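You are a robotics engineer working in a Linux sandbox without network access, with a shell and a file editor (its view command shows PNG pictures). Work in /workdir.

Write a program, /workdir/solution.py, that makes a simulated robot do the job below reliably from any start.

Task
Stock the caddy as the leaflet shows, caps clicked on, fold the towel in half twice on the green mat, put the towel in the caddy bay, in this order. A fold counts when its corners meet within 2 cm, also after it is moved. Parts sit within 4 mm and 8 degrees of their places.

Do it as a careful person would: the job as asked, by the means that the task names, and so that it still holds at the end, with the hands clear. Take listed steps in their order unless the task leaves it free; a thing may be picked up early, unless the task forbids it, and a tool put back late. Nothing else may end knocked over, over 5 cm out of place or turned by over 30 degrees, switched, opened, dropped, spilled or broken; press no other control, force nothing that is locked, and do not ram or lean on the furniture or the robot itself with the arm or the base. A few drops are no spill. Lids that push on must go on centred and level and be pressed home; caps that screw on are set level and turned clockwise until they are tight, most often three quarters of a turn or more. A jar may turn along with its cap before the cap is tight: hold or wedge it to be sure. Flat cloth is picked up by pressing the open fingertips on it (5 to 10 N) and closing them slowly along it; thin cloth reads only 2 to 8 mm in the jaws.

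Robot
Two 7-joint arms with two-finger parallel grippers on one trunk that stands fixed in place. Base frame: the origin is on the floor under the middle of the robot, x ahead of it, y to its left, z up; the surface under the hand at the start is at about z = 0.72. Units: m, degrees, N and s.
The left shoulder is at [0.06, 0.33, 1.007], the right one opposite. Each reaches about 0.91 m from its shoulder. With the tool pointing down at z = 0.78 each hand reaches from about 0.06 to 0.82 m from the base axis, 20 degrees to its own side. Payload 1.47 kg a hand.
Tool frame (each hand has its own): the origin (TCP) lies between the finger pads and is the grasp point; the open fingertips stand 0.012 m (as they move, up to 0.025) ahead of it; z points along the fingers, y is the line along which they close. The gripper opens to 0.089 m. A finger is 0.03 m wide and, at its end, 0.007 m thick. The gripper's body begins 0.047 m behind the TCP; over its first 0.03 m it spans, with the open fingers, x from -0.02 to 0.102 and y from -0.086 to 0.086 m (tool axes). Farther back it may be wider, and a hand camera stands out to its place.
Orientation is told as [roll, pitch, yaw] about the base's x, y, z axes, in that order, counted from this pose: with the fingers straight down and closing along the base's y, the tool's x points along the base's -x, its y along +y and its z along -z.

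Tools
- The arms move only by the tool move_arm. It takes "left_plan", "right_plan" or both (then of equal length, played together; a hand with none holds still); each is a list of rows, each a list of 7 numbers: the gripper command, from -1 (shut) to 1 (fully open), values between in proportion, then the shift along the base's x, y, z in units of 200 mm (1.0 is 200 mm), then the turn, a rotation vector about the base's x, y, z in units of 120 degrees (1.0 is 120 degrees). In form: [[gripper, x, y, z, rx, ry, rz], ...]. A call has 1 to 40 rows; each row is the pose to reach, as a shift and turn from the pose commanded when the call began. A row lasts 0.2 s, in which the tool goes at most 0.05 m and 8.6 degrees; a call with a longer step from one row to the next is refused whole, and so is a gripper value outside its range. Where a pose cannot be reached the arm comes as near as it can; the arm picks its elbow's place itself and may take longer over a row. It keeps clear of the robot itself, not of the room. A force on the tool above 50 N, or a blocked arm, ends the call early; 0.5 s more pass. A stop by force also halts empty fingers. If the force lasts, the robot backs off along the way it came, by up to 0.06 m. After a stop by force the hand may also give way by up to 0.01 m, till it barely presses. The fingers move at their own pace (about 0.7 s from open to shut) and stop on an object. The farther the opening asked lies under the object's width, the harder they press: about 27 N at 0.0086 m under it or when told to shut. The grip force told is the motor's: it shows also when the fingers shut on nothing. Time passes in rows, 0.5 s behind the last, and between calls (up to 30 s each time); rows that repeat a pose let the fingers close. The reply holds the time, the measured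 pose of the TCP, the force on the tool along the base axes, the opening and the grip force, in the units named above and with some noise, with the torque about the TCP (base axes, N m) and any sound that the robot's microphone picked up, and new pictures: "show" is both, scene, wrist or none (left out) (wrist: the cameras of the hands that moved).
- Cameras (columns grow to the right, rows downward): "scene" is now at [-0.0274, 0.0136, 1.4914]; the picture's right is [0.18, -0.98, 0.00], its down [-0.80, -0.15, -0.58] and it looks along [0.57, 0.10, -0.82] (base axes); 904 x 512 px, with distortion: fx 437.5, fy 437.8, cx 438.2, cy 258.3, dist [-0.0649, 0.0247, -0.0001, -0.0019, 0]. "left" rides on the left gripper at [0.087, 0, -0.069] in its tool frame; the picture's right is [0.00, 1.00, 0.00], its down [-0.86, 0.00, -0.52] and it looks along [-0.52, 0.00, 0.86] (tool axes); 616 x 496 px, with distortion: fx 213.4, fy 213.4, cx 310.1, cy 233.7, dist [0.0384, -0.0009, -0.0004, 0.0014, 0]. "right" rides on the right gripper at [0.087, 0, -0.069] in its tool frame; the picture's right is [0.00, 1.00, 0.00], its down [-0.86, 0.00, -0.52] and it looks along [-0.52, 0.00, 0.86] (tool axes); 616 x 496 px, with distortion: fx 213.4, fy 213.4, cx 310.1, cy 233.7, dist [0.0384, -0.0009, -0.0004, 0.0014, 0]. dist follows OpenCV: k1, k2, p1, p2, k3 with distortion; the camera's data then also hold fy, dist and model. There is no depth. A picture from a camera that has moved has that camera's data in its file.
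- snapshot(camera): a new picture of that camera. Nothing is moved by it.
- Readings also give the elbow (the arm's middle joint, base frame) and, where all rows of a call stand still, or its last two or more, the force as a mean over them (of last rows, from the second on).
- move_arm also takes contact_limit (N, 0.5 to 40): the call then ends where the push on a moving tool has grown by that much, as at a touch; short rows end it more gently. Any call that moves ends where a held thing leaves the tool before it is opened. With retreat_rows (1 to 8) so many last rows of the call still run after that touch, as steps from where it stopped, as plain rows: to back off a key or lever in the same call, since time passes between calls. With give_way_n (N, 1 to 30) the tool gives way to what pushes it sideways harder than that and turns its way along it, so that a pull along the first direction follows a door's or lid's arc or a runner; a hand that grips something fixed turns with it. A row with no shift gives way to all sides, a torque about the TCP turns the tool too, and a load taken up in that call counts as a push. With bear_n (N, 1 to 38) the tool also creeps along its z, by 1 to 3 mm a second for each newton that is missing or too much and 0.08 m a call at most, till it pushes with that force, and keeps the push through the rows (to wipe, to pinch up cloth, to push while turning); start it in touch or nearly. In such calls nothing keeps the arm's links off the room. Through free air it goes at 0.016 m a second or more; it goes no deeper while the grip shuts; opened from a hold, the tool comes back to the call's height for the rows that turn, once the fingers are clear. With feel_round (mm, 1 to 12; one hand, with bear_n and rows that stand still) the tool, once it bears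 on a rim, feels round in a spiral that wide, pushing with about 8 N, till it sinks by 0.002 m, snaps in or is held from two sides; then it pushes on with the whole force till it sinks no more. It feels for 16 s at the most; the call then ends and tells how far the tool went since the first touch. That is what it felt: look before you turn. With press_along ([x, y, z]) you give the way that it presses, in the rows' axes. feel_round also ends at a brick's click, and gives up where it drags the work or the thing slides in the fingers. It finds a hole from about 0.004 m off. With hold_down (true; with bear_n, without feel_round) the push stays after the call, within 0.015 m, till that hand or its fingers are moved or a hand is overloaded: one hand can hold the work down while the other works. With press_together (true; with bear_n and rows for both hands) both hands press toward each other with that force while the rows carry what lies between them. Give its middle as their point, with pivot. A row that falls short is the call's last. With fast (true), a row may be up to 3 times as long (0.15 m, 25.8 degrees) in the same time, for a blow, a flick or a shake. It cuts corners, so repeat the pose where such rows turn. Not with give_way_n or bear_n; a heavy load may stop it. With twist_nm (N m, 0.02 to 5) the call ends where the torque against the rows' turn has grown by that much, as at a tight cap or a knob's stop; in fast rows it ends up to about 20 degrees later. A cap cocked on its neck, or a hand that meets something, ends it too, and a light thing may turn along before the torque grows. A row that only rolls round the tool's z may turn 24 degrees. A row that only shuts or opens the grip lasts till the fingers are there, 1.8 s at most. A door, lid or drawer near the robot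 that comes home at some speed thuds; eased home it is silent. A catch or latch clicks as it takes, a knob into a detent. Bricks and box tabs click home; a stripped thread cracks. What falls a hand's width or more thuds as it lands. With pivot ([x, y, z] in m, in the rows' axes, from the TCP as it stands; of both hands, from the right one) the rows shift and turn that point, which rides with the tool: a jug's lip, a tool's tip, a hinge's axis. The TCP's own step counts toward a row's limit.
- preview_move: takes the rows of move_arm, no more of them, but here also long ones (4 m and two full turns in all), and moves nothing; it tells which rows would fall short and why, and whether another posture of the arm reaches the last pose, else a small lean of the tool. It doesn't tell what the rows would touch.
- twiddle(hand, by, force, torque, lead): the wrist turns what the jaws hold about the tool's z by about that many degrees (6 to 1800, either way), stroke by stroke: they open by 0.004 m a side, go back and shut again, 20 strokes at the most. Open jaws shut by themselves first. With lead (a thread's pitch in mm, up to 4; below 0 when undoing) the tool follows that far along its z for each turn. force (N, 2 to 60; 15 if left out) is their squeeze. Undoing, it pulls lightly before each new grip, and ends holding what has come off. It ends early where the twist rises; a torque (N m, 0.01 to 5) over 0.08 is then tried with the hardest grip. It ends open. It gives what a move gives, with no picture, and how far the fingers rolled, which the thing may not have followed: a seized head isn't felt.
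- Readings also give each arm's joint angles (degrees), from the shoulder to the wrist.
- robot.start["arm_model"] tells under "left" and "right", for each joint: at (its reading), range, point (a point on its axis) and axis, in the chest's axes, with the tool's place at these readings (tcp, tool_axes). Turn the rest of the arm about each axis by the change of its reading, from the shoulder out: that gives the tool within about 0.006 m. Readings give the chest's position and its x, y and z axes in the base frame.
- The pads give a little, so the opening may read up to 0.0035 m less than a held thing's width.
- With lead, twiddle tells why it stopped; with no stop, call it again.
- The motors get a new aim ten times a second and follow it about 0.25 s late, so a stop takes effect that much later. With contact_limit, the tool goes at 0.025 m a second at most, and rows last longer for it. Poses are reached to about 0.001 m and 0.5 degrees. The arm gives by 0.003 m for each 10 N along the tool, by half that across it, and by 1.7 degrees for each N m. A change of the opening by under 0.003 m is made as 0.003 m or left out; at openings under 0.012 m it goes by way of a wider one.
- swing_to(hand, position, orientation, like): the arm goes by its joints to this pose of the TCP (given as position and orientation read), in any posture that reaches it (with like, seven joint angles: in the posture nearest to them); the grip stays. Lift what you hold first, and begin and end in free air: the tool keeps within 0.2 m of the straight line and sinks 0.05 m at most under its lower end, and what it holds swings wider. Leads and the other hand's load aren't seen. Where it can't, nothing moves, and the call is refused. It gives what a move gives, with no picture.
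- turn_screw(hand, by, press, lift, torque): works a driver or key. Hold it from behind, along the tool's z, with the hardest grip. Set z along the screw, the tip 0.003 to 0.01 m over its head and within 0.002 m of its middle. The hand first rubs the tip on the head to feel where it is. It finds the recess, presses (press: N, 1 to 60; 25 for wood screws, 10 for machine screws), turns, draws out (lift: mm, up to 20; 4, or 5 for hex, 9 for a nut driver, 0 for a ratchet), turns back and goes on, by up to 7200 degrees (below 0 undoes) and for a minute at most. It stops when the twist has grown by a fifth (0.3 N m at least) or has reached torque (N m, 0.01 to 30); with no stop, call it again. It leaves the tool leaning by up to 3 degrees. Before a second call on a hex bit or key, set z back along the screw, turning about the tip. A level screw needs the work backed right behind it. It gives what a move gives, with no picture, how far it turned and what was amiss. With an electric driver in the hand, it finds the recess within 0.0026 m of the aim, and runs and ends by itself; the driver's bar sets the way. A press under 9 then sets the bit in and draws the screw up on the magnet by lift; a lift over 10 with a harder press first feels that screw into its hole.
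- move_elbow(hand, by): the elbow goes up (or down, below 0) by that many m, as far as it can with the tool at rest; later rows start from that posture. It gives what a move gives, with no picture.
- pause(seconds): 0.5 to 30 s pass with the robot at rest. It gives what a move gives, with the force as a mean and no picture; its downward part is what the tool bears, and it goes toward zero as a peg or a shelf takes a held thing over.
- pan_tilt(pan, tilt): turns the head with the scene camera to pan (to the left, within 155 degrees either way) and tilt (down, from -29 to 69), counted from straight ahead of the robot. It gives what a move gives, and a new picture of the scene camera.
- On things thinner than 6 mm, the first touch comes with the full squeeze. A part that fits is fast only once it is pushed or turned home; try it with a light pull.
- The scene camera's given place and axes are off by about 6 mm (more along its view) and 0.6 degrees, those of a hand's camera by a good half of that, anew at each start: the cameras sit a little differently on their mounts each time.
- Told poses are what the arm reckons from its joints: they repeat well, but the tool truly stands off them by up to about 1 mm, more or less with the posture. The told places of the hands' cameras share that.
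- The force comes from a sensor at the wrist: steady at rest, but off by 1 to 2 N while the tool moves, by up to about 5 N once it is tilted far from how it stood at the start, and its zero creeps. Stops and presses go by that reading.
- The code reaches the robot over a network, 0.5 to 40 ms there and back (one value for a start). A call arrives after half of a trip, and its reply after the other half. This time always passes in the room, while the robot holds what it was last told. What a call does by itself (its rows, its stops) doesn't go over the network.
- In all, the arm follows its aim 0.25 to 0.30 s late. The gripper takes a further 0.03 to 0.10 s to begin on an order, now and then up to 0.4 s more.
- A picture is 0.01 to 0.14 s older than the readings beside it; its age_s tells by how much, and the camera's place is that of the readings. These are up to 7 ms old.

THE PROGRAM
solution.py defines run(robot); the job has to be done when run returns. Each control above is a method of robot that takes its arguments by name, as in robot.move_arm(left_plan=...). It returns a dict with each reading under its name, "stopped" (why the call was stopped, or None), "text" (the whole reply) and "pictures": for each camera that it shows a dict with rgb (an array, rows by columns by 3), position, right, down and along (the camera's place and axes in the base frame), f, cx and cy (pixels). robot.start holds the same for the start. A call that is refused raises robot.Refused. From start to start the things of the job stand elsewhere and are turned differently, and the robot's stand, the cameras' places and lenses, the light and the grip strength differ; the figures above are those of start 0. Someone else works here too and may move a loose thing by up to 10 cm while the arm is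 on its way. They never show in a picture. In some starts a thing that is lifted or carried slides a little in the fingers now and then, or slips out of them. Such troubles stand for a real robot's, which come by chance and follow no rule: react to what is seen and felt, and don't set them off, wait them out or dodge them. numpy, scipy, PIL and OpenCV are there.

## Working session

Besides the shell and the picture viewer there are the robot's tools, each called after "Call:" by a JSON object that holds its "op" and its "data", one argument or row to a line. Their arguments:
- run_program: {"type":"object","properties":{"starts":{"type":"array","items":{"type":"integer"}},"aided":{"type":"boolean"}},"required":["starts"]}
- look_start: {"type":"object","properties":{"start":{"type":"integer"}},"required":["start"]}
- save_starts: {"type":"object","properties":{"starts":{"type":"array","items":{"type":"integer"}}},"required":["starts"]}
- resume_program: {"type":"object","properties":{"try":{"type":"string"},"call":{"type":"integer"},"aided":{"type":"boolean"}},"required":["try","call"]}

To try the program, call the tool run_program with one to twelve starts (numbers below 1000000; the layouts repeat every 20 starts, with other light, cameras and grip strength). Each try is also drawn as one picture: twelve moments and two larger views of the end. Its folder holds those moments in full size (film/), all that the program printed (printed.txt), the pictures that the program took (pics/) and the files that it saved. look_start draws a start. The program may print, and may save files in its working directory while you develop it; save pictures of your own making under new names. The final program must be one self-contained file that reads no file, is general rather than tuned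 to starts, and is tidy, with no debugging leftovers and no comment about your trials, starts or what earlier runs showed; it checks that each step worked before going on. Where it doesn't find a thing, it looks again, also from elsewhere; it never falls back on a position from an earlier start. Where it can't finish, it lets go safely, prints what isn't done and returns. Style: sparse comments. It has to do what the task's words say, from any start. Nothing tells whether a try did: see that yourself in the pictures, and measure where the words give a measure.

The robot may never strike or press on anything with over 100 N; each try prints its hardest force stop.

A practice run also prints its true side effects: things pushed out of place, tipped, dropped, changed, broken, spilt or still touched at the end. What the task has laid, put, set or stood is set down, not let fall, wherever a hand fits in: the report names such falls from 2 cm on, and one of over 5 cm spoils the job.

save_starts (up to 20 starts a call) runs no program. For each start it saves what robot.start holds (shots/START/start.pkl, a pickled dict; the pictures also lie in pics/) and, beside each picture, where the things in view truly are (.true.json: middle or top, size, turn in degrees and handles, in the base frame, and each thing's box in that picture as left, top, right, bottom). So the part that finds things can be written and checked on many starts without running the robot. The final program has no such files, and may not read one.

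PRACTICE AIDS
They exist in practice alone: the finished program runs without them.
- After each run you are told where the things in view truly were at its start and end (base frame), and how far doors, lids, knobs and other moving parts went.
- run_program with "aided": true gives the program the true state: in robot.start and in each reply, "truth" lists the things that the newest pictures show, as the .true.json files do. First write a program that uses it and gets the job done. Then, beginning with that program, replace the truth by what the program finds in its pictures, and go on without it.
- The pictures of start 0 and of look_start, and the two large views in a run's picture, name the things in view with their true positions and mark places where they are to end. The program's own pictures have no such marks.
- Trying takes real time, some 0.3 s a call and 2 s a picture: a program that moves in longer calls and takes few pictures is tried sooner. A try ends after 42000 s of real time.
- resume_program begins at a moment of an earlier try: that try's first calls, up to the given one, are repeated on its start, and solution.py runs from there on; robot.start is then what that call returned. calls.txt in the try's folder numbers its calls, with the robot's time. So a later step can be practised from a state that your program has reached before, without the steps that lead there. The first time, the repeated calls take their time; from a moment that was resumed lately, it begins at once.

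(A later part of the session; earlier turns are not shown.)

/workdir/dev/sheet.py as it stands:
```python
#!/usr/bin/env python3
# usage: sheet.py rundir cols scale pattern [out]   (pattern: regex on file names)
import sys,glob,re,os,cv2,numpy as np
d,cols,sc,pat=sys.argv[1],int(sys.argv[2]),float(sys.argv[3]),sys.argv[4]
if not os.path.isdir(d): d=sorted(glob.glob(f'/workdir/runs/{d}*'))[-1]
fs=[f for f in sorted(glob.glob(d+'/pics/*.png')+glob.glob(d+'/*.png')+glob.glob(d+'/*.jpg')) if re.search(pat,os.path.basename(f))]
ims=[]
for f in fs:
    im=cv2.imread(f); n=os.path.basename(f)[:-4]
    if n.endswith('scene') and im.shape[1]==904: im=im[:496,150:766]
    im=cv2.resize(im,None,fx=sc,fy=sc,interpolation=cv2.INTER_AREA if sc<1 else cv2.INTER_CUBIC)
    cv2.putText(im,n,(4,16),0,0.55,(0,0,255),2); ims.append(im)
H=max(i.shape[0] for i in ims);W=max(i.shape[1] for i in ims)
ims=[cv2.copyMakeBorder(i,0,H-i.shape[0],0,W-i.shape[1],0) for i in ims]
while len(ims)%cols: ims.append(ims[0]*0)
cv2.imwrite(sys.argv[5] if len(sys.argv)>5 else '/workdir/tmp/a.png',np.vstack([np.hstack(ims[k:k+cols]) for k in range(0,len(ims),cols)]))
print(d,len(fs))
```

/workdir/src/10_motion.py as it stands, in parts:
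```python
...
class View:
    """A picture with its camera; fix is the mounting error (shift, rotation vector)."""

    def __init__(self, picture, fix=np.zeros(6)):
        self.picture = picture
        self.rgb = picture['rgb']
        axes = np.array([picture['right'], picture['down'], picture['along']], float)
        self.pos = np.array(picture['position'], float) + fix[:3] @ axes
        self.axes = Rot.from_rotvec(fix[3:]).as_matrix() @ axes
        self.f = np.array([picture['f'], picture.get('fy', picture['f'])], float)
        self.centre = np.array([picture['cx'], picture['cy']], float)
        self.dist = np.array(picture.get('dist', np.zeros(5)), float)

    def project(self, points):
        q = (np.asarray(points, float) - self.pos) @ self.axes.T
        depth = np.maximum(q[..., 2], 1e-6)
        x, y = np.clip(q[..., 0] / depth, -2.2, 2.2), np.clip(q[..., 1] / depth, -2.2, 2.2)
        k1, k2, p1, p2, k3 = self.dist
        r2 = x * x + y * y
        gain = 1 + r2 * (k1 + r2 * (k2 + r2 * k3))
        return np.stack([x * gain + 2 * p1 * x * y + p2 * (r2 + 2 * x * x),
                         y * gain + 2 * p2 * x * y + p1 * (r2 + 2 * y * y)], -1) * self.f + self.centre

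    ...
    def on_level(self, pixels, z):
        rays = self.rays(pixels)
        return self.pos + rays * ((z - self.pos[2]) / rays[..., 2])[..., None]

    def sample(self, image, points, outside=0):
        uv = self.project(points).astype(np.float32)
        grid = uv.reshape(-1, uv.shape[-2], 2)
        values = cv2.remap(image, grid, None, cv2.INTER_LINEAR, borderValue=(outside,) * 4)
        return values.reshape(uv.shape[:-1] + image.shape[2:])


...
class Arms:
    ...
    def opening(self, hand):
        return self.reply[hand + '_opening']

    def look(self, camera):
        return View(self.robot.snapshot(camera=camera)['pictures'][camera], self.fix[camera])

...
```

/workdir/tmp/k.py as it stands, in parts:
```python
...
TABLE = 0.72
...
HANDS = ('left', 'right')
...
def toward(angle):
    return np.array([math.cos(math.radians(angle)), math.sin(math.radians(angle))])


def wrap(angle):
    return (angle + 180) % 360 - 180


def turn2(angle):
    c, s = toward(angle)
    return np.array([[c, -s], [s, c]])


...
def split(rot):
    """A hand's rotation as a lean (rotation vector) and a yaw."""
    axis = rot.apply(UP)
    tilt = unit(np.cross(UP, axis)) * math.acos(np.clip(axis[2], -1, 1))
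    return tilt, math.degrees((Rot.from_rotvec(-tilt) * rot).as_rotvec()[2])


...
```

Call:
{"op": "run_program", "data": {
  "starts": [0,4,6,9,10,13,17,19],
  "aided": true
}}

```text
start 0: the program ran to its end; ended at 95 s after 70 calls; force stops 0; side effects: none; picture: runs/007_start0/film.png
truly, at the start (base frame, m): cleaning caddy middle [0.64, -0.042, 0.738], turned -91.0 degrees; air duster can middle [0.457, 0.109, 0.8], turned -141.0 degrees; wipes pot middle [0.469, -0.127, 0.761], turned 5.0 degrees; blue spray bottle middle [0.367, 0.034, 0.772], turned 158.0 degrees; green spray bottle middle [0.481, 0.011, 0.772], turned -17.0 degrees; swab tube middle [0.387, 0.1, 0.759], turned 162.0 degrees; keyboard brush middle [0.346, -0.156, 0.76], turned -71.0 degrees; label remover bottle middle [0.323, 0.108, 0.757], turned -101.0 degrees; blue spray cap middle [0.344, -0.104, 0.733], turned 50.0 degrees; green spray cap middle [0.372, -0.278, 0.733], turned -128.0 degrees; red spray cap middle [0.436, -0.066, 0.733], turned -24.0 degrees; teal pot lid middle [0.408, -0.209, 0.728], turned 98.0 degrees; towel middle [0.52, 0.37, 0.741], its own corners [[0.562, 0.407, 0.723], [0.575, 0.302, 0.741], [0.547, 0.266, 0.723], [0.405, 0.326, 0.723]], 25% lying open; green mat top [0.56, 0.35, 0.722], turned -90.0 degrees; caddy bay top [0.64, 0.028, 0.725], turned -91.0 degrees
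truly, at the end (base frame, m): cleaning caddy middle [0.64, -0.042, 0.738], turned -91.0 degrees; air duster can middle [0.457, 0.109, 0.8], turned -141.0 degrees; wipes pot middle [0.469, -0.127, 0.761], turned 5.0 degrees; blue spray bottle middle [0.367, 0.034, 0.772], turned 158.0 degrees; green spray bottle middle [0.481, 0.011, 0.772], turned -17.0 degrees; swab tube middle [0.387, 0.1, 0.759], turned 162.0 degrees; keyboard brush middle [0.346, -0.156, 0.76], turned -71.0 degrees; label remover bottle middle [0.323, 0.108, 0.757], turned -101.0 degrees; blue spray cap middle [0.344, -0.104, 0.733], turned 50.0 degrees; green spray cap middle [0.372, -0.278, 0.733], turned -128.0 degrees; red spray cap middle [0.436, -0.066, 0.733], turned -24.0 degrees; teal pot lid middle [0.408, -0.209, 0.728], turned 98.0 degrees; towel middle [0.52, 0.37, 0.741], its own corners [[0.562, 0.407, 0.723], [0.575, 0.302, 0.741], [0.547, 0.266, 0.723], [0.405, 0.326, 0.723]], 25% lying open; green mat top [0.56, 0.35, 0.722], turned -90.0 degrees; caddy bay top [0.64, 0.028, 0.725], turned -91.0 degrees
94.9

start 4: the program ran to its end; ended at 82 s after 69 calls; force stops 0; side effects: none; picture: runs/007_start4/film.png
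truly, at the start (base frame, m): cleaning caddy middle [0.712, -0.107, 0.738], turned -90.0 degrees; air duster can middle [0.504, 0.025, 0.8], turned -10.0 degrees; wipes pot middle [0.51, -0.196, 0.761], turned 1.0 degrees; blue spray bottle middle [0.426, -0.161, 0.772], turned 122.0 degrees; green spray bottle middle [0.491, -0.116, 0.772], turned -172.0 degrees; swab tube middle [0.429, 0.027, 0.759], turned 146.0 degrees; keyboard brush middle [0.558, -0.055, 0.76], turned -102.0 degrees; label remover bottle middle [0.433, -0.075, 0.757], turned -59.0 degrees; blue spray cap middle [0.378, 0.045, 0.733], turned -86.0 degrees; green spray cap middle [0.376, -0.075, 0.733], turned 171.0 degrees; red spray cap middle [0.404, -0.221, 0.733], turned 87.0 degrees; teal pot lid middle [0.417, -0.298, 0.728], turned -109.0 degrees; towel middle [0.621, 0.333, 0.74], its own corners [[0.655, 0.371, 0.723], [0.702, 0.286, 0.728], [0.678, 0.247, 0.726], [0.483, 0.344, 0.723]], 30% lying open; green mat top [0.61, 0.3, 0.722], turned -90.0 degrees; caddy bay top [0.712, -0.037, 0.725], turned -90.0 degrees
truly, at the end (base frame, m): cleaning caddy middle [0.712, -0.107, 0.738], turned -90.0 degrees; air duster can middle [0.504, 0.025, 0.8], turned -10.0 degrees; wipes pot middle [0.51, -0.196, 0.761], turned 1.0 degrees; blue spray bottle middle [0.426, -0.161, 0.772], turned 122.0 degrees; green spray bottle middle [0.491, -0.116, 0.772], turned -172.0 degrees; swab tube middle [0.429, 0.027, 0.759], turned 146.0 degrees; keyboard brush middle [0.558, -0.055, 0.76], turned -102.0 degrees; label remover bottle middle [0.433, -0.075, 0.757], turned -59.0 degrees; blue spray cap middle [0.378, 0.045, 0.733], turned -86.0 degrees; green spray cap middle [0.376, -0.075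, 0.733], turned 171.0 degrees; red spray cap middle [0.404, -0.221, 0.733], turned 87.0 degrees; teal pot lid middle [0.417, -0.298, 0.728], turned -109.0 degrees; towel middle [0.621, 0.333, 0.74], its own corners [[0.655, 0.371, 0.723], [0.702, 0.286, 0.728], [0.678, 0.247, 0.726], [0.483, 0.344, 0.723]], 30% lying open; green mat top [0.61, 0.3, 0.722], turned -90.0 degrees; caddy bay top [0.712, -0.037, 0.725], turned -90.0 degrees
81.5

start 6: the program ran to its end; ended at 88 s after 69 calls; force stops 0; side effects: none; picture: runs/007_start6/film.png
truly, at the start (base frame, m): cleaning caddy middle [0.735, -0.253, 0.738], turned -86.0 degrees; air duster can middle [0.465, -0.091, 0.8], turned 73.0 degrees; wipes pot middle [0.559, -0.374, 0.761], turned -7.0 degrees; blue spray bottle middle [0.554, -0.262, 0.772], turned -156.0 degrees; green spray bottle middle [0.55, -0.121, 0.772], turned -168.0 degrees; swab tube middle [0.481, -0.355, 0.759], turned -14.0 degrees; keyboard brush middle [0.423, -0.186, 0.76], turned -38.0 degrees; label remover bottle middle [0.487, -0.176, 0.757], turned -178.0 degrees; blue spray cap middle [0.555, -0.185, 0.733], turned 131.0 degrees; green spray cap middle [0.489, -0.267, 0.733], turned -48.0 degrees; red spray cap middle [0.446, -0.414, 0.733], turned -52.0 degrees; teal pot lid middle [0.557, -0.458, 0.728], turned -10.0 degrees; towel middle [0.63, 0.098, 0.74], its own corners [[0.65, 0.141, 0.723], [0.716, 0.068, 0.752], [0.704, 0.002, 0.723], [0.507, 0.107, 0.723]], 29% lying open; green mat top [0.66, 0.15, 0.722], turned -90.0 degrees; caddy bay top [0.729, -0.184, 0.725], turned -86.0 degrees
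truly, at the end (base frame, m): cleaning caddy middle [0.735, -0.253, 0.738], turned -86.0 degrees; air duster can middle [0.465, -0.091, 0.8], turned 73.0 degrees; wipes pot middle [0.559, -0.374, 0.761], turned -7.0 degrees; blue spray bottle middle [0.554, -0.262, 0.772], turned -156.0 degrees; green spray bottle middle [0.55, -0.121, 0.772], turned -168.0 degrees; swab tube middle [0.481, -0.355, 0.759], turned -14.0 degrees; keyboard brush middle [0.423, -0.186, 0.76], turned -38.0 degrees; label remover bottle middle [0.487, -0.176, 0.757], turned -178.0 degrees; blue spray cap middle [0.555, -0.185, 0.733], turned 131.0 degrees; green spray cap middle [0.489, -0.267, 0.733], turned -48.0 degrees; red spray cap middle [0.446, -0.414, 0.733], turned -52.0 degrees; teal pot lid middle [0.557, -0.458, 0.728], turned -10.0 degrees; towel middle [0.63, 0.098, 0.74], its own corners [[0.65, 0.141, 0.723], [0.716, 0.068, 0.752], [0.704, 0.002, 0.723], [0.507, 0.107, 0.723]], 29% lying open; green mat top [0.66, 0.15, 0.722], turned -90.0 degrees; caddy bay top [0.729, -0.184, 0.725], turned -86.0 degrees
87.6

start 9: the program ran to its end; ended at 92 s after 70 calls; force stops 0; side effects: none; picture: runs/007_start9/film.png
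truly, at the start (base frame, m): cleaning caddy middle [0.631, -0.169, 0.738], turned 88.0 degrees; air duster can middle [0.461, 0.017, 0.8], turned -13.0 degrees; wipes pot middle [0.429, -0.263, 0.761], turned 1.0 degrees; blue spray bottle middle [0.391, -0.149, 0.772], turned -78.0 degrees; green spray bottle middle [0.466, -0.053, 0.772], turned -83.0 degrees; swab tube middle [0.394, -0.005, 0.759], turned -16.0 degrees; keyboard brush middle [0.354, -0.305, 0.76], turned -98.0 degrees; label remover bottle middle [0.354, -0.091, 0.757], turned -143.0 degrees; blue spray cap middle [0.481, -0.135, 0.733], turned 1.0 degrees; green spray cap middle [0.336, -0.21, 0.733], turned 55.0 degrees; red spray cap middle [0.321, -0.372, 0.733], turned -138.0 degrees; teal pot lid middle [0.445, -0.343, 0.728], turned -147.0 degrees; towel middle [0.544, 0.229, 0.745], its own corners [[0.581, 0.255, 0.723], [0.578, 0.144, 0.744], [0.582, 0.116, 0.725], [0.492, 0.307, 0.79]], 21% lying open; caddy bay top [0.629, -0.239, 0.725], turned 88.0 degrees
truly, at the end (base frame, m): cleaning caddy middle [0.631, -0.169, 0.738], turned 88.0 degrees; air duster can middle [0.461, 0.017, 0.8], turned -13.0 degrees; wipes pot middle [0.429, -0.263, 0.761], turned 1.0 degrees; blue spray bottle middle [0.391, -0.149, 0.772], turned -78.0 degrees; green spray bottle middle [0.466, -0.053, 0.772], turned -83.0 degrees; swab tube middle [0.394, -0.005, 0.759], turned -16.0 degrees; keyboard brush middle [0.354, -0.305, 0.76], turned -98.0 degrees; label remover bottle middle [0.354, -0.091, 0.757], turned -143.0 degrees; blue spray cap middle [0.481, -0.135, 0.733], turned 1.0 degrees; green spray cap middle [0.336, -0.21, 0.733], turned 55.0 degrees; red spray cap middle [0.321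, -0.372, 0.733], turned -138.0 degrees; teal pot lid middle [0.445, -0.343, 0.728], turned -147.0 degrees; towel middle [0.544, 0.229, 0.745], its own corners [[0.581, 0.255, 0.723], [0.578, 0.144, 0.744], [0.582, 0.116, 0.725], [0.492, 0.307, 0.79]], 21% lying open; caddy bay top [0.629, -0.239, 0.725], turned 88.0 degrees
91.6

start 10: the program ran to its end; ended at 86 s after 69 calls; force stops 0; side effects: none; picture: runs/007_start10/film.png
truly, at the start (base frame, m): cleaning caddy middle [0.755, -0.104, 0.738], turned -89.0 degrees; air duster can middle [0.54, 0.046, 0.8], turned -5.0 degrees; wipes pot middle [0.565, -0.176, 0.761], turned -11.0 degrees; blue spray bottle middle [0.568, -0.1, 0.772], turned -2.0 degrees; green spray bottle middle [0.56, -0.028, 0.772], turned -45.0 degrees; swab tube middle [0.438, -0.042, 0.759], turned 131.0 degrees; keyboard brush middle [0.481, -0.299, 0.76], turned 176.0 degrees; label remover bottle middle [0.469, 0.014, 0.757], turned 67.0 degrees; blue spray cap middle [0.5, -0.192, 0.733], turned 155.0 degrees; green spray cap middle [0.486, -0.122, 0.733], turned -139.0 degrees; red spray cap middle [0.43, -0.222, 0.733], turned -71.0 degrees; teal pot lid middle [0.544, -0.27, 0.728], turned -122.0 degrees; towel middle [0.651, 0.348, 0.741], its own corners [[0.686, 0.389, 0.723], [0.717, 0.287, 0.736], [0.708, 0.254, 0.723], [0.525, 0.357, 0.723]], 28% lying open; green mat top [0.66, 0.3, 0.722], turned -90.0 degrees; caddy bay top [0.753, -0.034, 0.725], turned -89.0 degrees
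truly, at the end (base frame, m): cleaning caddy middle [0.755, -0.104, 0.738], turned -89.0 degrees; air duster can middle [0.54, 0.046, 0.8], turned -5.0 degrees; wipes pot middle [0.565, -0.176, 0.761], turned -11.0 degrees; blue spray bottle middle [0.568, -0.1, 0.772], turned -2.0 degrees; green spray bottle middle [0.56, -0.028, 0.772], turned -45.0 degrees; swab tube middle [0.438, -0.042, 0.759], turned 131.0 degrees; keyboard brush middle [0.481, -0.299, 0.76], turned 176.0 degrees; label remover bottle middle [0.469, 0.014, 0.757], turned 67.0 degrees; blue spray cap middle [0.5, -0.192, 0.733], turned 155.0 degrees; green spray cap middle [0.486, -0.122, 0.733], turned -139.0 degrees; red spray cap middle [0.43, -0.222, 0.733], turned -71.0 degrees; teal pot lid middle [0.544, -0.27, 0.728], turned -122.0 degrees; towel middle [0.651, 0.348, 0.741], its own corners [[0.686, 0.389, 0.723], [0.717, 0.287, 0.736], [0.708, 0.254, 0.723], [0.525, 0.357, 0.723]], 28% lying open; green mat top [0.66, 0.3, 0.722], turned -90.0 degrees; caddy bay top [0.753, -0.034, 0.725], turned -89.0 degrees
85.7

start 13: the program ran to its end; ended at 98 s after 71 calls; force stops 0; side effects: none; picture: runs/007_start13/film.png
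truly, at the start (base frame, m): cleaning caddy middle [0.634, -0.146, 0.738], turned -94.0 degrees; air duster can middle [0.444, -0.011, 0.8], turned 3.0 degrees; wipes pot middle [0.362, -0.263, 0.761], turned 24.0 degrees; blue spray bottle middle [0.445, -0.165, 0.772], turned -106.0 degrees; green spray bottle middle [0.421, -0.078, 0.772], turned 6.0 degrees; swab tube middle [0.353, -0.197, 0.759], turned -89.0 degrees; keyboard brush middle [0.333, -0.377, 0.76], turned -17.0 degrees; label remover bottle middle [0.372, -0.145, 0.757], turned -133.0 degrees; blue spray cap middle [0.329, -0.051, 0.733], turned 127.0 degrees; green spray cap middle [0.431, -0.305, 0.733], turned 142.0 degrees; red spray cap middle [0.623, -0.374, 0.733], turned 69.0 degrees; teal pot lid middle [0.442, -0.37, 0.728], turned -8.0 degrees; towel middle [0.499, 0.234, 0.74], its own corners [[0.534, 0.28, 0.723], [0.575, 0.186, 0.735], [0.515, 0.141, 0.723], [0.366, 0.26, 0.723]], 30% lying open; green mat top [0.56, 0.25, 0.722], turned -90.0 degrees; caddy bay top [0.639, -0.076, 0.725], turned -94.0 degrees
truly, at the end (base frame, m): cleaning caddy middle [0.634, -0.146, 0.738], turned -94.0 degrees; air duster can middle [0.444, -0.011, 0.8], turned 3.0 degrees; wipes pot middle [0.362, -0.263, 0.761], turned 24.0 degrees; blue spray bottle middle [0.445, -0.165, 0.772], turned -106.0 degrees; green spray bottle middle [0.421, -0.078, 0.772], turned 6.0 degrees; swab tube middle [0.353, -0.197, 0.759], turned -89.0 degrees; keyboard brush middle [0.333, -0.377, 0.76], turned -17.0 degrees; label remover bottle middle [0.372, -0.145, 0.757], turned -133.0 degrees; blue spray cap middle [0.329, -0.051, 0.733], turned 127.0 degrees; green spray cap middle [0.431, -0.305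, 0.733], turned 142.0 degrees; red spray cap middle [0.623, -0.374, 0.733], turned 69.0 degrees; teal pot lid middle [0.442, -0.37, 0.728], turned -8.0 degrees; towel middle [0.499, 0.234, 0.74], its own corners [[0.534, 0.28, 0.723], [0.575, 0.186, 0.735], [0.515, 0.141, 0.723], [0.366, 0.26, 0.723]], 30% lying open; green mat top [0.56, 0.25, 0.722], turned -90.0 degrees; caddy bay top [0.639, -0.076, 0.725], turned -94.0 degrees
98.5

start 17: the program ran to its end; ended at 89 s after 69 calls; force stops 0; side effects: none; picture: runs/007_start17/film.png
truly, at the start (base frame, m): cleaning caddy middle [0.645, -0.307, 0.738], turned -89.0 degrees; air duster can middle [0.463, -0.149, 0.8], turned -7.0 degrees; wipes pot middle [0.468, -0.441, 0.761], turned -11.0 degrees; blue spray bottle middle [0.362, -0.391, 0.772], turned -86.0 degrees; green spray bottle middle [0.481, -0.323, 0.772], turned 175.0 degrees; swab tube middle [0.335, -0.276, 0.759], turned -61.0 degrees; keyboard brush middle [0.399, -0.442, 0.76], turned 94.0 degrees; label remover bottle middle [0.469, -0.215, 0.757], turned 117.0 degrees; blue spray cap middle [0.431, -0.516, 0.733], turned 69.0 degrees; green spray cap middle [0.359, -0.176, 0.733], turned -107.0 degrees; red spray cap middle [0.407, -0.326, 0.733], turned -163.0 degrees; teal pot lid middle [0.335, -0.48, 0.728], turned -79.0 degrees; towel middle [0.571, 0.037, 0.741], its own corners [[0.601, 0.079, 0.723], [0.619, -0.039, 0.736], [0.638, -0.053, 0.723], [0.43, 0.056, 0.723]], 30% lying open; green mat top [0.56, 0.1, 0.722], turned -90.0 degrees; caddy bay top [0.644, -0.237, 0.725], turned -89.0 degrees
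truly, at the end (base frame, m): cleaning caddy middle [0.645, -0.307, 0.738], turned -89.0 degrees; air duster can middle [0.463, -0.149, 0.8], turned -7.0 degrees; wipes pot middle [0.468, -0.441, 0.761], turned -11.0 degrees; blue spray bottle middle [0.362, -0.391, 0.772], turned -86.0 degrees; green spray bottle middle [0.481, -0.323, 0.772], turned 175.0 degrees; swab tube middle [0.335, -0.276, 0.759], turned -61.0 degrees; keyboard brush middle [0.399, -0.442, 0.76], turned 94.0 degrees; label remover bottle middle [0.469, -0.215, 0.757], turned 117.0 degrees; blue spray cap middle [0.431, -0.516, 0.733], turned 69.0 degrees; green spray cap middle [0.359, -0.176, 0.733], turned -107.0 degrees; red spray cap middle [0.407, -0.326, 0.733], turned -163.0 degrees; teal pot lid middle [0.335, -0.48, 0.728], turned -79.0 degrees; towel middle [0.571, 0.037, 0.741], its own corners [[0.601, 0.079, 0.723], [0.619, -0.039, 0.736], [0.638, -0.053, 0.723], [0.43, 0.056, 0.723]], 30% lying open; green mat top [0.56, 0.1, 0.722], turned -90.0 degrees; caddy bay top [0.644, -0.237, 0.725], turned -89.0 degrees
89.3

start 19: the program ran to its end; ended at 88 s after 69 calls; force stops 0; side effects: none; picture: runs/007_start19/film.png
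truly, at the start (base frame, m): cleaning caddy middle [0.647, -0.253, 0.738], turned -89.0 degrees; air duster can middle [0.46, -0.055, 0.8], turned 56.0 degrees; wipes pot middle [0.337, -0.151, 0.761], turned 153.0 degrees; blue spray bottle middle [0.489, -0.211, 0.772], turned -110.0 degrees; green spray bottle middle [0.476, -0.145, 0.772], turned 121.0 degrees; swab tube middle [0.316, -0.037, 0.759], turned -100.0 degrees; keyboard brush middle [0.461, -0.277, 0.76], turned 74.0 degrees; label remover bottle middle [0.387, -0.038, 0.757], turned -179.0 degrees; blue spray cap middle [0.413, -0.213, 0.733], turned 82.0 degrees; green spray cap middle [0.386, -0.329, 0.733], turned -17.0 degrees; red spray cap middle [0.36, -0.228, 0.733], turned 87.0 degrees; teal pot lid middle [0.435, -0.399, 0.728], turned -18.0 degrees; towel middle [0.548, 0.145, 0.741], its own corners [[0.59, 0.175, 0.723], [0.579, 0.069, 0.739], [0.569, 0.044, 0.723], [0.427, 0.208, 0.723]], 29% lying open; green mat top [0.56, 0.2, 0.722], turned -90.0 degrees; caddy bay top [0.646, -0.183, 0.725], turned -89.0 degrees
truly, at the end (base frame, m): cleaning caddy middle [0.647, -0.253, 0.738], turned -89.0 degrees; air duster can middle [0.46, -0.055, 0.8], turned 56.0 degrees; wipes pot middle [0.337, -0.151, 0.761], turned 153.0 degrees; blue spray bottle middle [0.489, -0.211, 0.772], turned -110.0 degrees; green spray bottle middle [0.476, -0.145, 0.772], turned 121.0 degrees; swab tube middle [0.316, -0.037, 0.759], turned -100.0 degrees; keyboard brush middle [0.461, -0.277, 0.76], turned 74.0 degrees; label remover bottle middle [0.387, -0.038, 0.757], turned -179.0 degrees; blue spray cap middle [0.413, -0.213, 0.733], turned 82.0 degrees; green spray cap middle [0.386,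 -0.329, 0.733], turned -17.0 degrees; red spray cap middle [0.36, -0.228, 0.733], turned 87.0 degrees; teal pot lid middle [0.435, -0.399, 0.728], turned -18.0 degrees; towel middle [0.548, 0.145, 0.741], its own corners [[0.59, 0.175, 0.723], [0.579, 0.069, 0.739], [0.569, 0.044, 0.723], [0.427, 0.208, 0.723]], 29% lying open; green mat top [0.56, 0.2, 0.722], turned -90.0 degrees; caddy bay top [0.646, -0.183, 0.725], turned -89.0 degrees
88.3
```

```bash
cd /workdir; ls runs; df -h . | tail -1; dev/sheet.py 010 4 0.7 '^(?!000)\d\d\d'
```

```text
002_start2
003_start2
004_start2
005_start2
006_start2
007_start0
007_start10
007_start13
007_start17
007_start19
007_start4
007_start6
007_start9
/dev/vda        252G  1.8G   80G   3% /Traceback (most recent call last):
  File "/workdir/dev/sheet.py", line 5, in <module>
    if not os.path.isdir(d): d=sorted(glob.glob(f'/workdir/runs/{d}*'))[-1]
                               ~~~~~~~~~~~~~~~~~~~~~~~~~~~~~~~~~~~~~~~~^^^^
IndexError: list index out of range
```

```bash
cd /workdir
dev/sheet.py runs/007_start19 5 0.62 '^(?!000)\d\d\d'
```

```text
runs/007_start19 19
```

View /workdir/tmp/a.png

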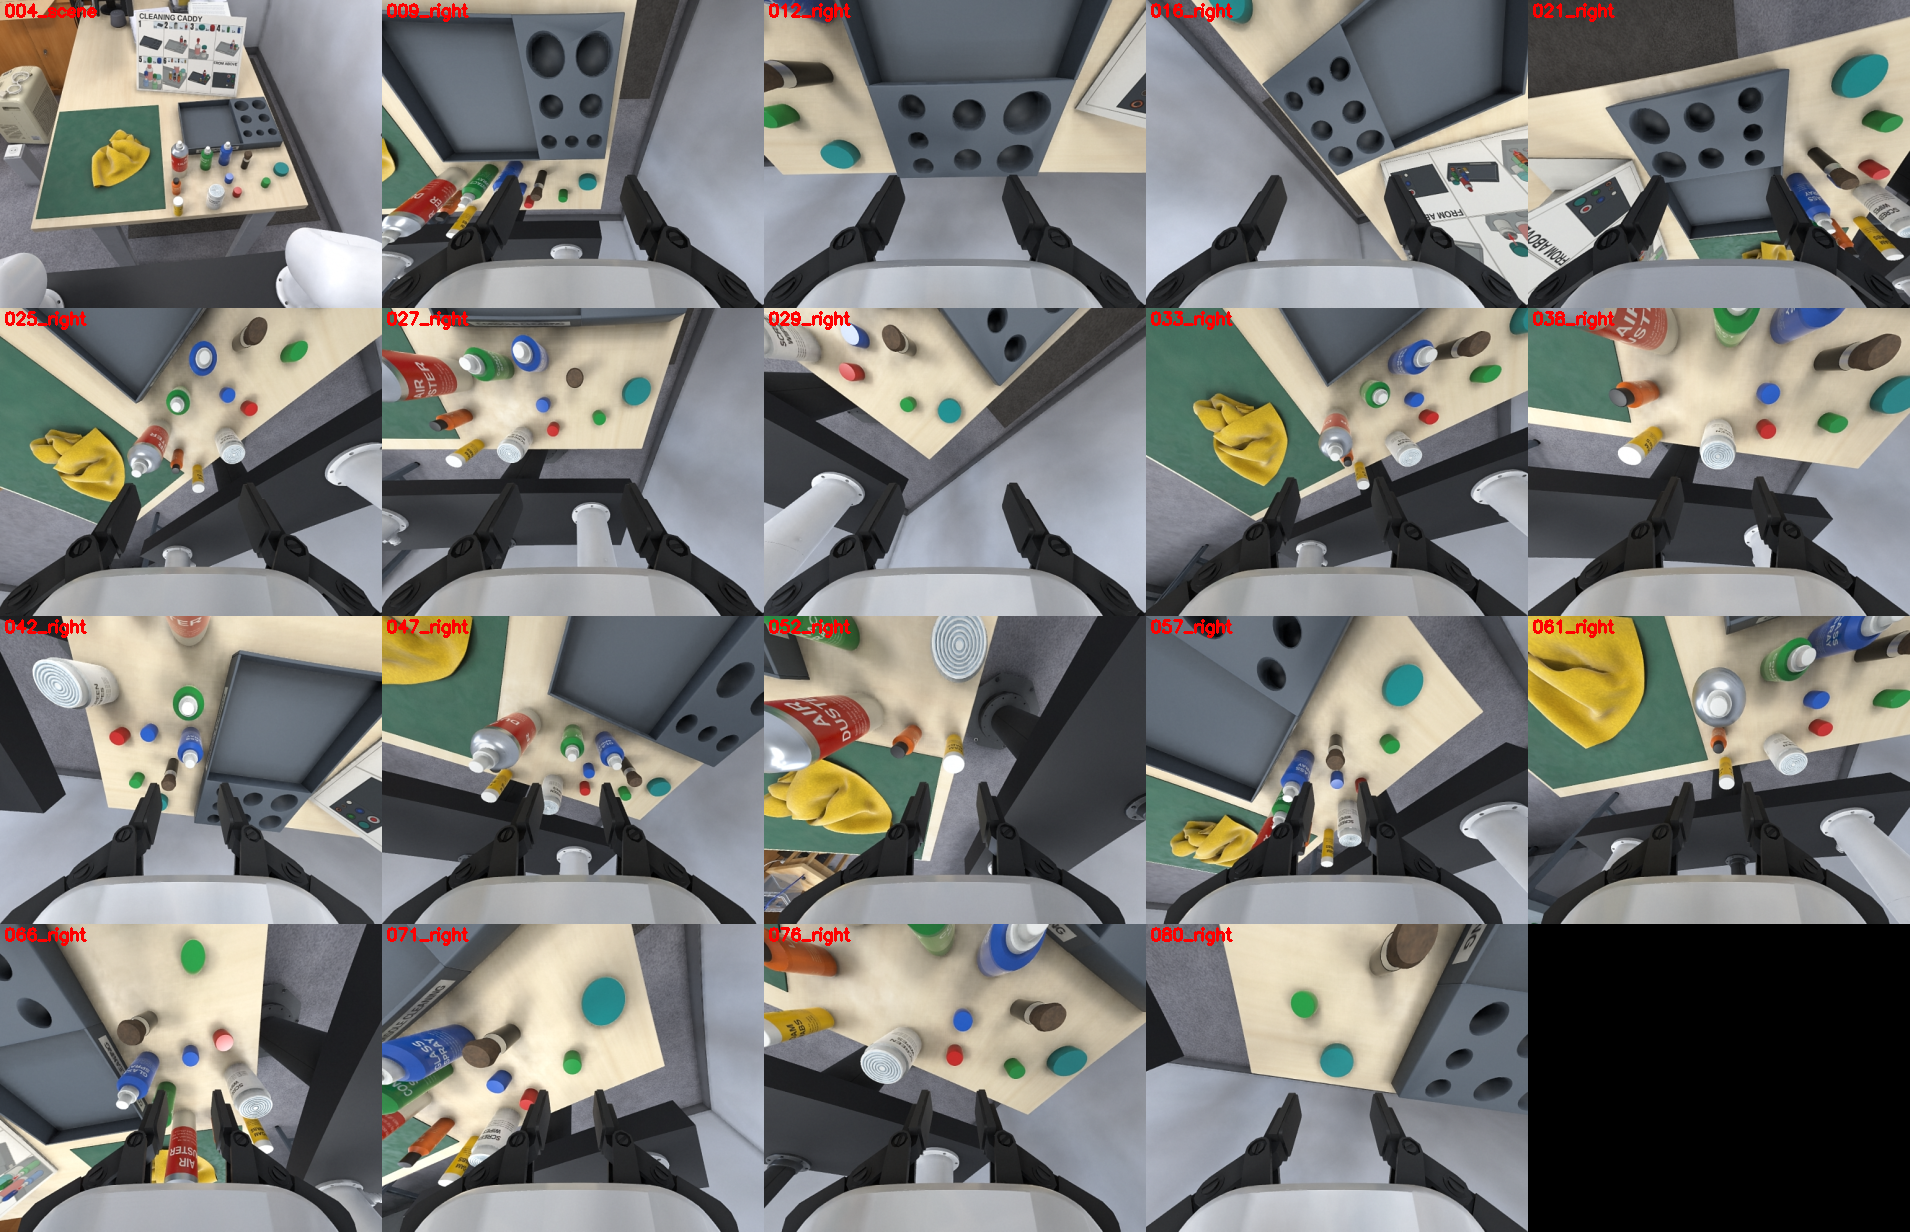

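```bash
cd /workdir && cat > src/20_caddy.py <<'EOF'

# ---------------------------------------------------------------- the caddy

# Caddy axes: u toward the row of large holes, v toward the bay. Holes as (u, v, radius), after the leaflet.
HOLES = {
    'can': (0.072, -0.070, 0.028), 'pot': (0.072, -0.140, 0.027),
    'blue bottle': (0.0, -0.070, 0.021), 'green bottle': (0.0, -0.140, 0.021),
    'swab tube': (-0.070, -0.056, 0.016), 'brush': (-0.070, -0.102, 0.014), 'remover': (-0.070, -0.148, 0.016),
}
CADDY_HALF = np.array([0.116, 0.175])
CADDY_TOP = TABLE + 0.036
CADDY_FLOOR = TABLE + 0.005
PLATE = np.array([0.0, -0.104])
BAY = np.array([0.0, 0.070])


class Caddy:
    def __init__(self, x, y, yaw):
        self.xy, self.yaw = np.array([x, y], float), float(yaw)

    def world(self, uv):
        return self.xy + np.asarray(uv, float) @ turn2(self.yaw).T

    def local(self, xy):
        return (np.asarray(xy, float) - self.xy) @ turn2(self.yaw)

    def hole(self, name):
        return self.world(HOLES[name][:2])


def lifted(xy, z):
    return np.concatenate([xy, np.broadcast_to(z, xy.shape[:-1])[..., None]], -1)


def level_grid(centre, half, cell, z):
    xs, ys = (np.arange(c - h, c + h + cell / 2, cell) for c, h in zip(centre, np.broadcast_to(half, 2)))
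    return lifted(np.stack(np.meshgrid(xs, ys, indexing='ij'), -1), z)


def log_grey(view, blur=0.7):
    return np.log(cv2.GaussianBlur(view.rgb.astype(np.float32).mean(2), (0, 0), blur) + 6)


def spot_caddy(view, centre, half, yaws):
    """Match the pattern of holes in a picture; returns the caddy and the match (up to 1)."""
    cell = 0.002
    grid = level_grid(centre, np.add(half, 0.14), cell, CADDY_TOP)
    image = view.sample(log_grey(view), grid, 5.5)
    patch = level_grid((0, 0), 0.14, cell, 0)[..., :2]
    best = (-1.0, None)
    for yaw in yaws:
        uv = patch @ turn2(yaw) + PLATE
        plate = ((np.abs(uv[..., 0]) < 0.109) & (np.abs(uv[..., 1] - PLATE[1]) < 0.066)).astype(np.float32)
        depth = np.max([1 - (np.hypot(uv[..., 0] - u, uv[..., 1] - v) / r) ** 4 for u, v, r in HOLES.values()], 0)
        shape = -np.clip(depth, 0, 1).astype(np.float32)
        shape = (shape - (shape * plate).sum() / plate.sum()) * plate
        total, squares = (cv2.matchTemplate(power, plate, cv2.TM_CCORR) for power in (image - 4, (image - 4) ** 2))
        spread = np.maximum(squares - total ** 2 / plate.sum(), 0.01 * plate.sum())
        match = cv2.matchTemplate(image - 4, shape, cv2.TM_CCORR) / np.sqrt(spread * (shape ** 2).sum())
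        i, j = np.unravel_index(match.argmax(), match.shape)
        if match[i, j] > best[0]:
            middle = grid[i + len(patch) // 2, j + len(patch) // 2, :2]
            best = (float(match[i, j]), Caddy(*(middle - turn2(yaw) @ PLATE), yaw))
    return best[1], best[0]


def peak_offsets(response, offsets):
    """Where each row of responses peaks, between samples, and how high."""
    index = np.clip(response.argmax(1), 1, response.shape[1] - 2)
    before, top, after = (response[np.arange(len(response)), index + k] for k in (-1, 0, 1))
    shift = np.clip(0.5 * (before - after) / np.minimum(before - 2 * top + after, -1e-9), -1, 1)
    return offsets[index] + shift * (offsets[1] - offsets[0]), np.where(np.abs(shift) < 1, top, 0)


def hole_rims(view, caddy, names, reach):
    """Pixels on the rims of the named holes, each with its hole's (u, v, radius)."""
    grey = log_grey(view)
    ring = np.array([toward(a) for a in range(0, 360, 8)])
    offsets = np.linspace(-reach, reach, 25)
    pixels, holes = [np.zeros((0, 2))], [np.zeros((0, 3))]
    for name in names:
        centre, radius = caddy.hole(name), HOLES[name][2]
        inner, outer = (view.sample(grey, lifted(centre + ring[:, None] * (radius + offsets + d)[:, None], CADDY_TOP), 9)
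                        for d in (-0.0006, 0.0006))
        offset, strength = peak_offsets(outer - inner, offsets)
        rim = view.project(lifted(centre + ring * (radius + offset)[:, None], CADDY_TOP))
        keep = (strength > 0.06) & (np.maximum(inner, outer).max(1) < 8) & in_sight(view, rim)
        pixels.append(rim[keep])
        holes.append(np.tile(HOLES[name], (keep.sum(), 1)))
    return np.vstack(pixels), np.vstack(holes)


def in_sight(view, pixels):
    """Whether pixels lie in the picture and, for a hand camera, clear of the hand."""
    height, width = view.rgb.shape[:2]
    x, y = ((pixels - view.centre) / view.f).transpose(-1, *range(pixels.ndim - 1))
    inside = (pixels[..., 0] > 2) & (pixels[..., 0] < width - 3) & (pixels[..., 1] > 2) & (pixels[..., 1] < height - 3)
    if view.gap is None:
        return inside
    inner = (view.gap / 2 - 0.003) / 0.132
    between = (np.abs(x) < inner) & (y < 0.6)
    beside = y < 0.08 + 0.5 * (np.abs(x) - inner - 0.2).clip(0, 1)
    return inside & (between | beside)


def fit_caddy(views, caddy, names, calibrate=False):
    """Refine the caddy's pose on hole rims, and with calibrate the camera's mounting error too.

    Returns the caddy, the mounting error and the share of rim points that agree."""
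    state = np.r_[caddy.xy, math.radians(caddy.yaw), views[0].fix]
    prior, free = state.copy(), 9 if calibrate else 3
    spread = np.array([0.02, 0.02, 0.1, 0.004, 0.004, 0.004, 0.007, 0.007, 0.007])

    def unpack(values):
        full = np.r_[values, state[free:]]
        return Caddy(full[0], full[1], math.degrees(full[2])), [view.with_fix(full[3:]) for view in views]

    def misfit(values, rims):
        caddy, fixed = unpack(values)
        errors = [np.linalg.norm(caddy.local(view.on_level(pixels, CADDY_TOP)[:, :2]) - holes[:, :2], axis=1) - holes[:, 2]
                  for view, (pixels, holes) in zip(fixed, rims) if len(pixels)]
        return np.concatenate([*errors, (values - prior[:free]) / spread[:free] * 0.0005])

    share = 0.0
    for reach in (0.008, 0.005, 0.0025, 0.0015):
        caddy, fixed = unpack(state[:free])
        rims = [hole_rims(view, caddy, names, reach) for view in fixed]
        state[:free] = optimize.least_squares(misfit, state[:free], args=(rims,), loss='cauchy', f_scale=reach / 5,
                                              x_scale=spread[:free], max_nfev=20).x
        share = (np.abs(misfit(state[:free], rims)[:-free]) < 0.0007).sum() / (45 * len(names) * len(views))
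    return unpack(state[:free])[0], state[3:], share

EOF
python3 - <<'EOF'
s=open('/workdir/src/10_motion.py').read()
s=s.replace('''    """A picture with its camera; fix is the mounting error (shift, rotation vector)."""

    def __init__(self, picture, fix=np.zeros(6)):
        self.picture = picture
''','''    """A picture with its camera; fix is the mounting error (shift, rotation vector), gap the hand's opening."""

    def __init__(self, picture, fix=np.zeros(6), gap=None):
        self.picture, self.fix, self.gap = picture, fix, gap
''')
s=s.replace('''    def project(self, points):''','''    def with_fix(self, fix):
        return View(self.picture, fix, self.gap)

    def project(self, points):''')
s=s.replace('''        return View(self.robot.snapshot(camera=camera)['pictures'][camera], self.fix[camera])''','''        picture = self.robot.snapshot(camera=camera)['pictures'][camera]
        return View(picture, self.fix[camera], self.opening(camera) if camera in HANDS else None)''')
open('/workdir/src/10_motion.py','w').write(s)
EOF
cat > dev/lib.py <<'EOF'
import glob,pickle,json,sys,os,time,re
for _f in sorted(glob.glob('/workdir/src/[0-8]*.py')): exec(compile(open(_f).read(),_f,'exec'))
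def save(n,im): cv2.imwrite('/workdir/tmp/'+n+'.png',np.ascontiguousarray(im[...,::-1]) if im.ndim==3 else im)
def tile(ims,cols):
    H=max(i.shape[0] for i in ims);W=max(i.shape[1] for i in ims)
    ims=[cv2.copyMakeBorder(i,0,H-i.shape[0],0,W-i.shape[1],0) for i in ims]
    while len(ims)%cols: ims.append(ims[0]*0)
    return np.vstack([np.hstack(ims[k:k+cols]) for k in range(0,len(ims),cols)])
def load(path):
    p=json.load(open(path[:-4]+'.json')); p['rgb']=cv2.imread(path)[...,::-1].copy(); return p
def runs(prefix): return sorted(glob.glob(f'/workdir/runs/{prefix}_start*'),key=lambda d:int(d.split('start')[-1]))
NAMES={'air duster can':'can','wipes pot':'pot','blue spray bottle':'blue bottle','green spray bottle':'green bottle','swab tube':'swab tube','keyboard brush':'brush','label remover bottle':'remover','blue spray cap':'blue cap','green spray cap':'green cap','red spray cap':'red cap','teal pot lid':'lid'}
EOF
cat > dev/t_caddy.py <<'EOF'
from lib import *
fixes={}; res={n:[] for n in HOLES}
for d in runs('007'):
    out,T=pickle.load(open(d+'/data.pkl','rb')); c=T['cleaning caddy']
    t=time.time(); c0,m0=spot_caddy(View(out[0][1]),(0.65,-0.15),(0.3,0.45),range(0,360,4)); t1=time.time()-t
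    vs=[View(o[1],gap=o[4]) for o in out if o[0]=='caddy']
    c1,m1=spot_caddy(vs[0],c0.world(PLATE),0.04,c0.yaw+np.arange(-4,5,1.0))
    t=time.time(); c2,fix,sh=fit_caddy(vs,c1,list(HOLES),True)
    print(d[-7:],c['centre'][:2],c['yaw']+90,'|',(c0.xy-c['centre'][:2]).round(3),c0.yaw,round(m0,2),round(t1,1),'|',round(m1,2),'|',((c2.xy-c['centre'][:2])*1000).round(1),round(wrap(c2.yaw),2),(fix[:3]*1000).round(1),np.degrees(fix[3:]).round(2),round(sh,2),round(time.time()-t,1))
    fixes[d]=(fix,c2.xy,c2.yaw)
    for n in HOLES:
        P=np.vstack([c2.local(v.with_fix(fix).on_level(hole_rims(v.with_fix(fix),c2,[n],0.002)[0],CADDY_TOP)[:,:2]) for v in vs if len(hole_rims(v.with_fix(fix),c2,[n],0.002)[0])])
        r=optimize.least_squares(lambda x:np.linalg.norm(P-x[:2],axis=1)-x[2],HOLES[n],loss='cauchy',f_scale=0.0004).x; res[n].append(r)
for n in res: print(n,(np.mean(res[n],0)*1000).round(2),(np.std(res[n],0)*1000).round(2))
pickle.dump(fixes,open('/workdir/tmp/fixes.pkl','wb'))
EOF
cd dev && python3 t_caddy.py
```

```text
_start0 [0.64, -0.042] -1.0 | [-0.018 -0.002] 0.0 0.88 0.8 | 0.84 | [-0.3  0.5] -0.09 [-4.1  0.3  2.9] [ 0.27 -0.26 -0.07] 0.44 0.3
_start4 [0.712, -0.107] 0.0 | [-0.008  0.005] 0.0 0.9 0.7 | 0.8 | [ 2.8 -1.7] -1.02 [0.6 3.8 0.5] [ 0.31  0.91 -1.24] 0.54 0.3
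_start6 [0.735, -0.253] 4.0 | [-0.001 -0.008] 8.0 0.88 0.8 | 0.53 | [-10.5   5.3] 9.76 [-7.9 -3.   0.1] [ 0.63 -2.75  4.49] 0.5 0.3
_start9 [0.631, -0.169] 178.0 | [0.003 0.011] 180.0 0.91 0.7 | 0.82 | [ 0.7 -0.4] 178.59 [ 0.  -2.5  8. ] [ 0.56 -0.16 -0.05] 0.43 0.3
start10 [0.755, -0.104] 1.0 | [-0.016  0.01 ] 4.0 0.91 0.7 | 0.27 | [-1.1 -0.3] 1.98 [-0.9  1.4 -6.8] [0.18 0.13 0.16] 0.42 0.4
start13 [0.634, -0.146] -4.0 | [0.003 0.008] 356.0 0.91 0.7 | 0.86 | [-0.2  0.4] -4.5 [ 4.9 -4.2  2. ] [ 0.25  0.28 -0.2 ] 0.44 0.3
start17 [0.645, -0.307] 1.0 | [0.01  0.003] 4.0 0.9 0.8 | 0.85 | [ 0.6 -0.7] 1.05 [ 0.  -0.3 -4.9] [ 0.73  0.11 -0.97] 0.5 0.3
start19 [0.647, -0.253] 1.0 | [0.004 0.005] 4.0 0.89 0.7 | 0.85 | [-1.  -0.3] 1.38 [ 3.2 -5.5 -3.5] [ 0.06 -0.04 -0.23] 0.59 0.3
can [ 72.53 -69.8   27.68] [0.21 0.11 0.09]
pot [  71.93 -140.38   26.74] [0.15 0.13 0.11]
blue bottle [  0.26 -69.21  20.66] [0.11 0.14 0.07]
green bottle [  -0.27 -139.66   20.71] [0.08 0.14 0.11]
swab tube [-70.   -56.24  15.41] [0.1  0.3  0.14]
brush [ -70.29 -102.55   13.42] [0.16 0.18 0.11]
remover [ -70.63 -148.88   15.56] [0.11 0.21 0.08]
```

```bash
cd /workdir/dev && cat > t2.py <<'EOF'
from lib import *
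fixes=pickle.load(open('/workdir/tmp/fixes.pkl','rb')); ims=[]
for d in [runs('007')[i] for i in (1,2,4)]:
    out,T=pickle.load(open(d+'/data.pkl','rb')); fix,xy,yaw=fixes[d]; c=Caddy(*xy,yaw)
    for o in out:
        if o[0]!='caddy': continue
        v=View(o[1],fix,o[4]); im=np.clip(v.rgb*1.6,0,255).astype(np.uint8)
        px,h=hole_rims(v,c,list(HOLES),0.005)
        for p in px: im[int(round(p[1])),int(round(p[0]))]=(255,0,0)
        ims.append(im[:330,80:540])
save('a',tile(ims,4))
EOF
python3 t2.py
```

```text
(no output)
```

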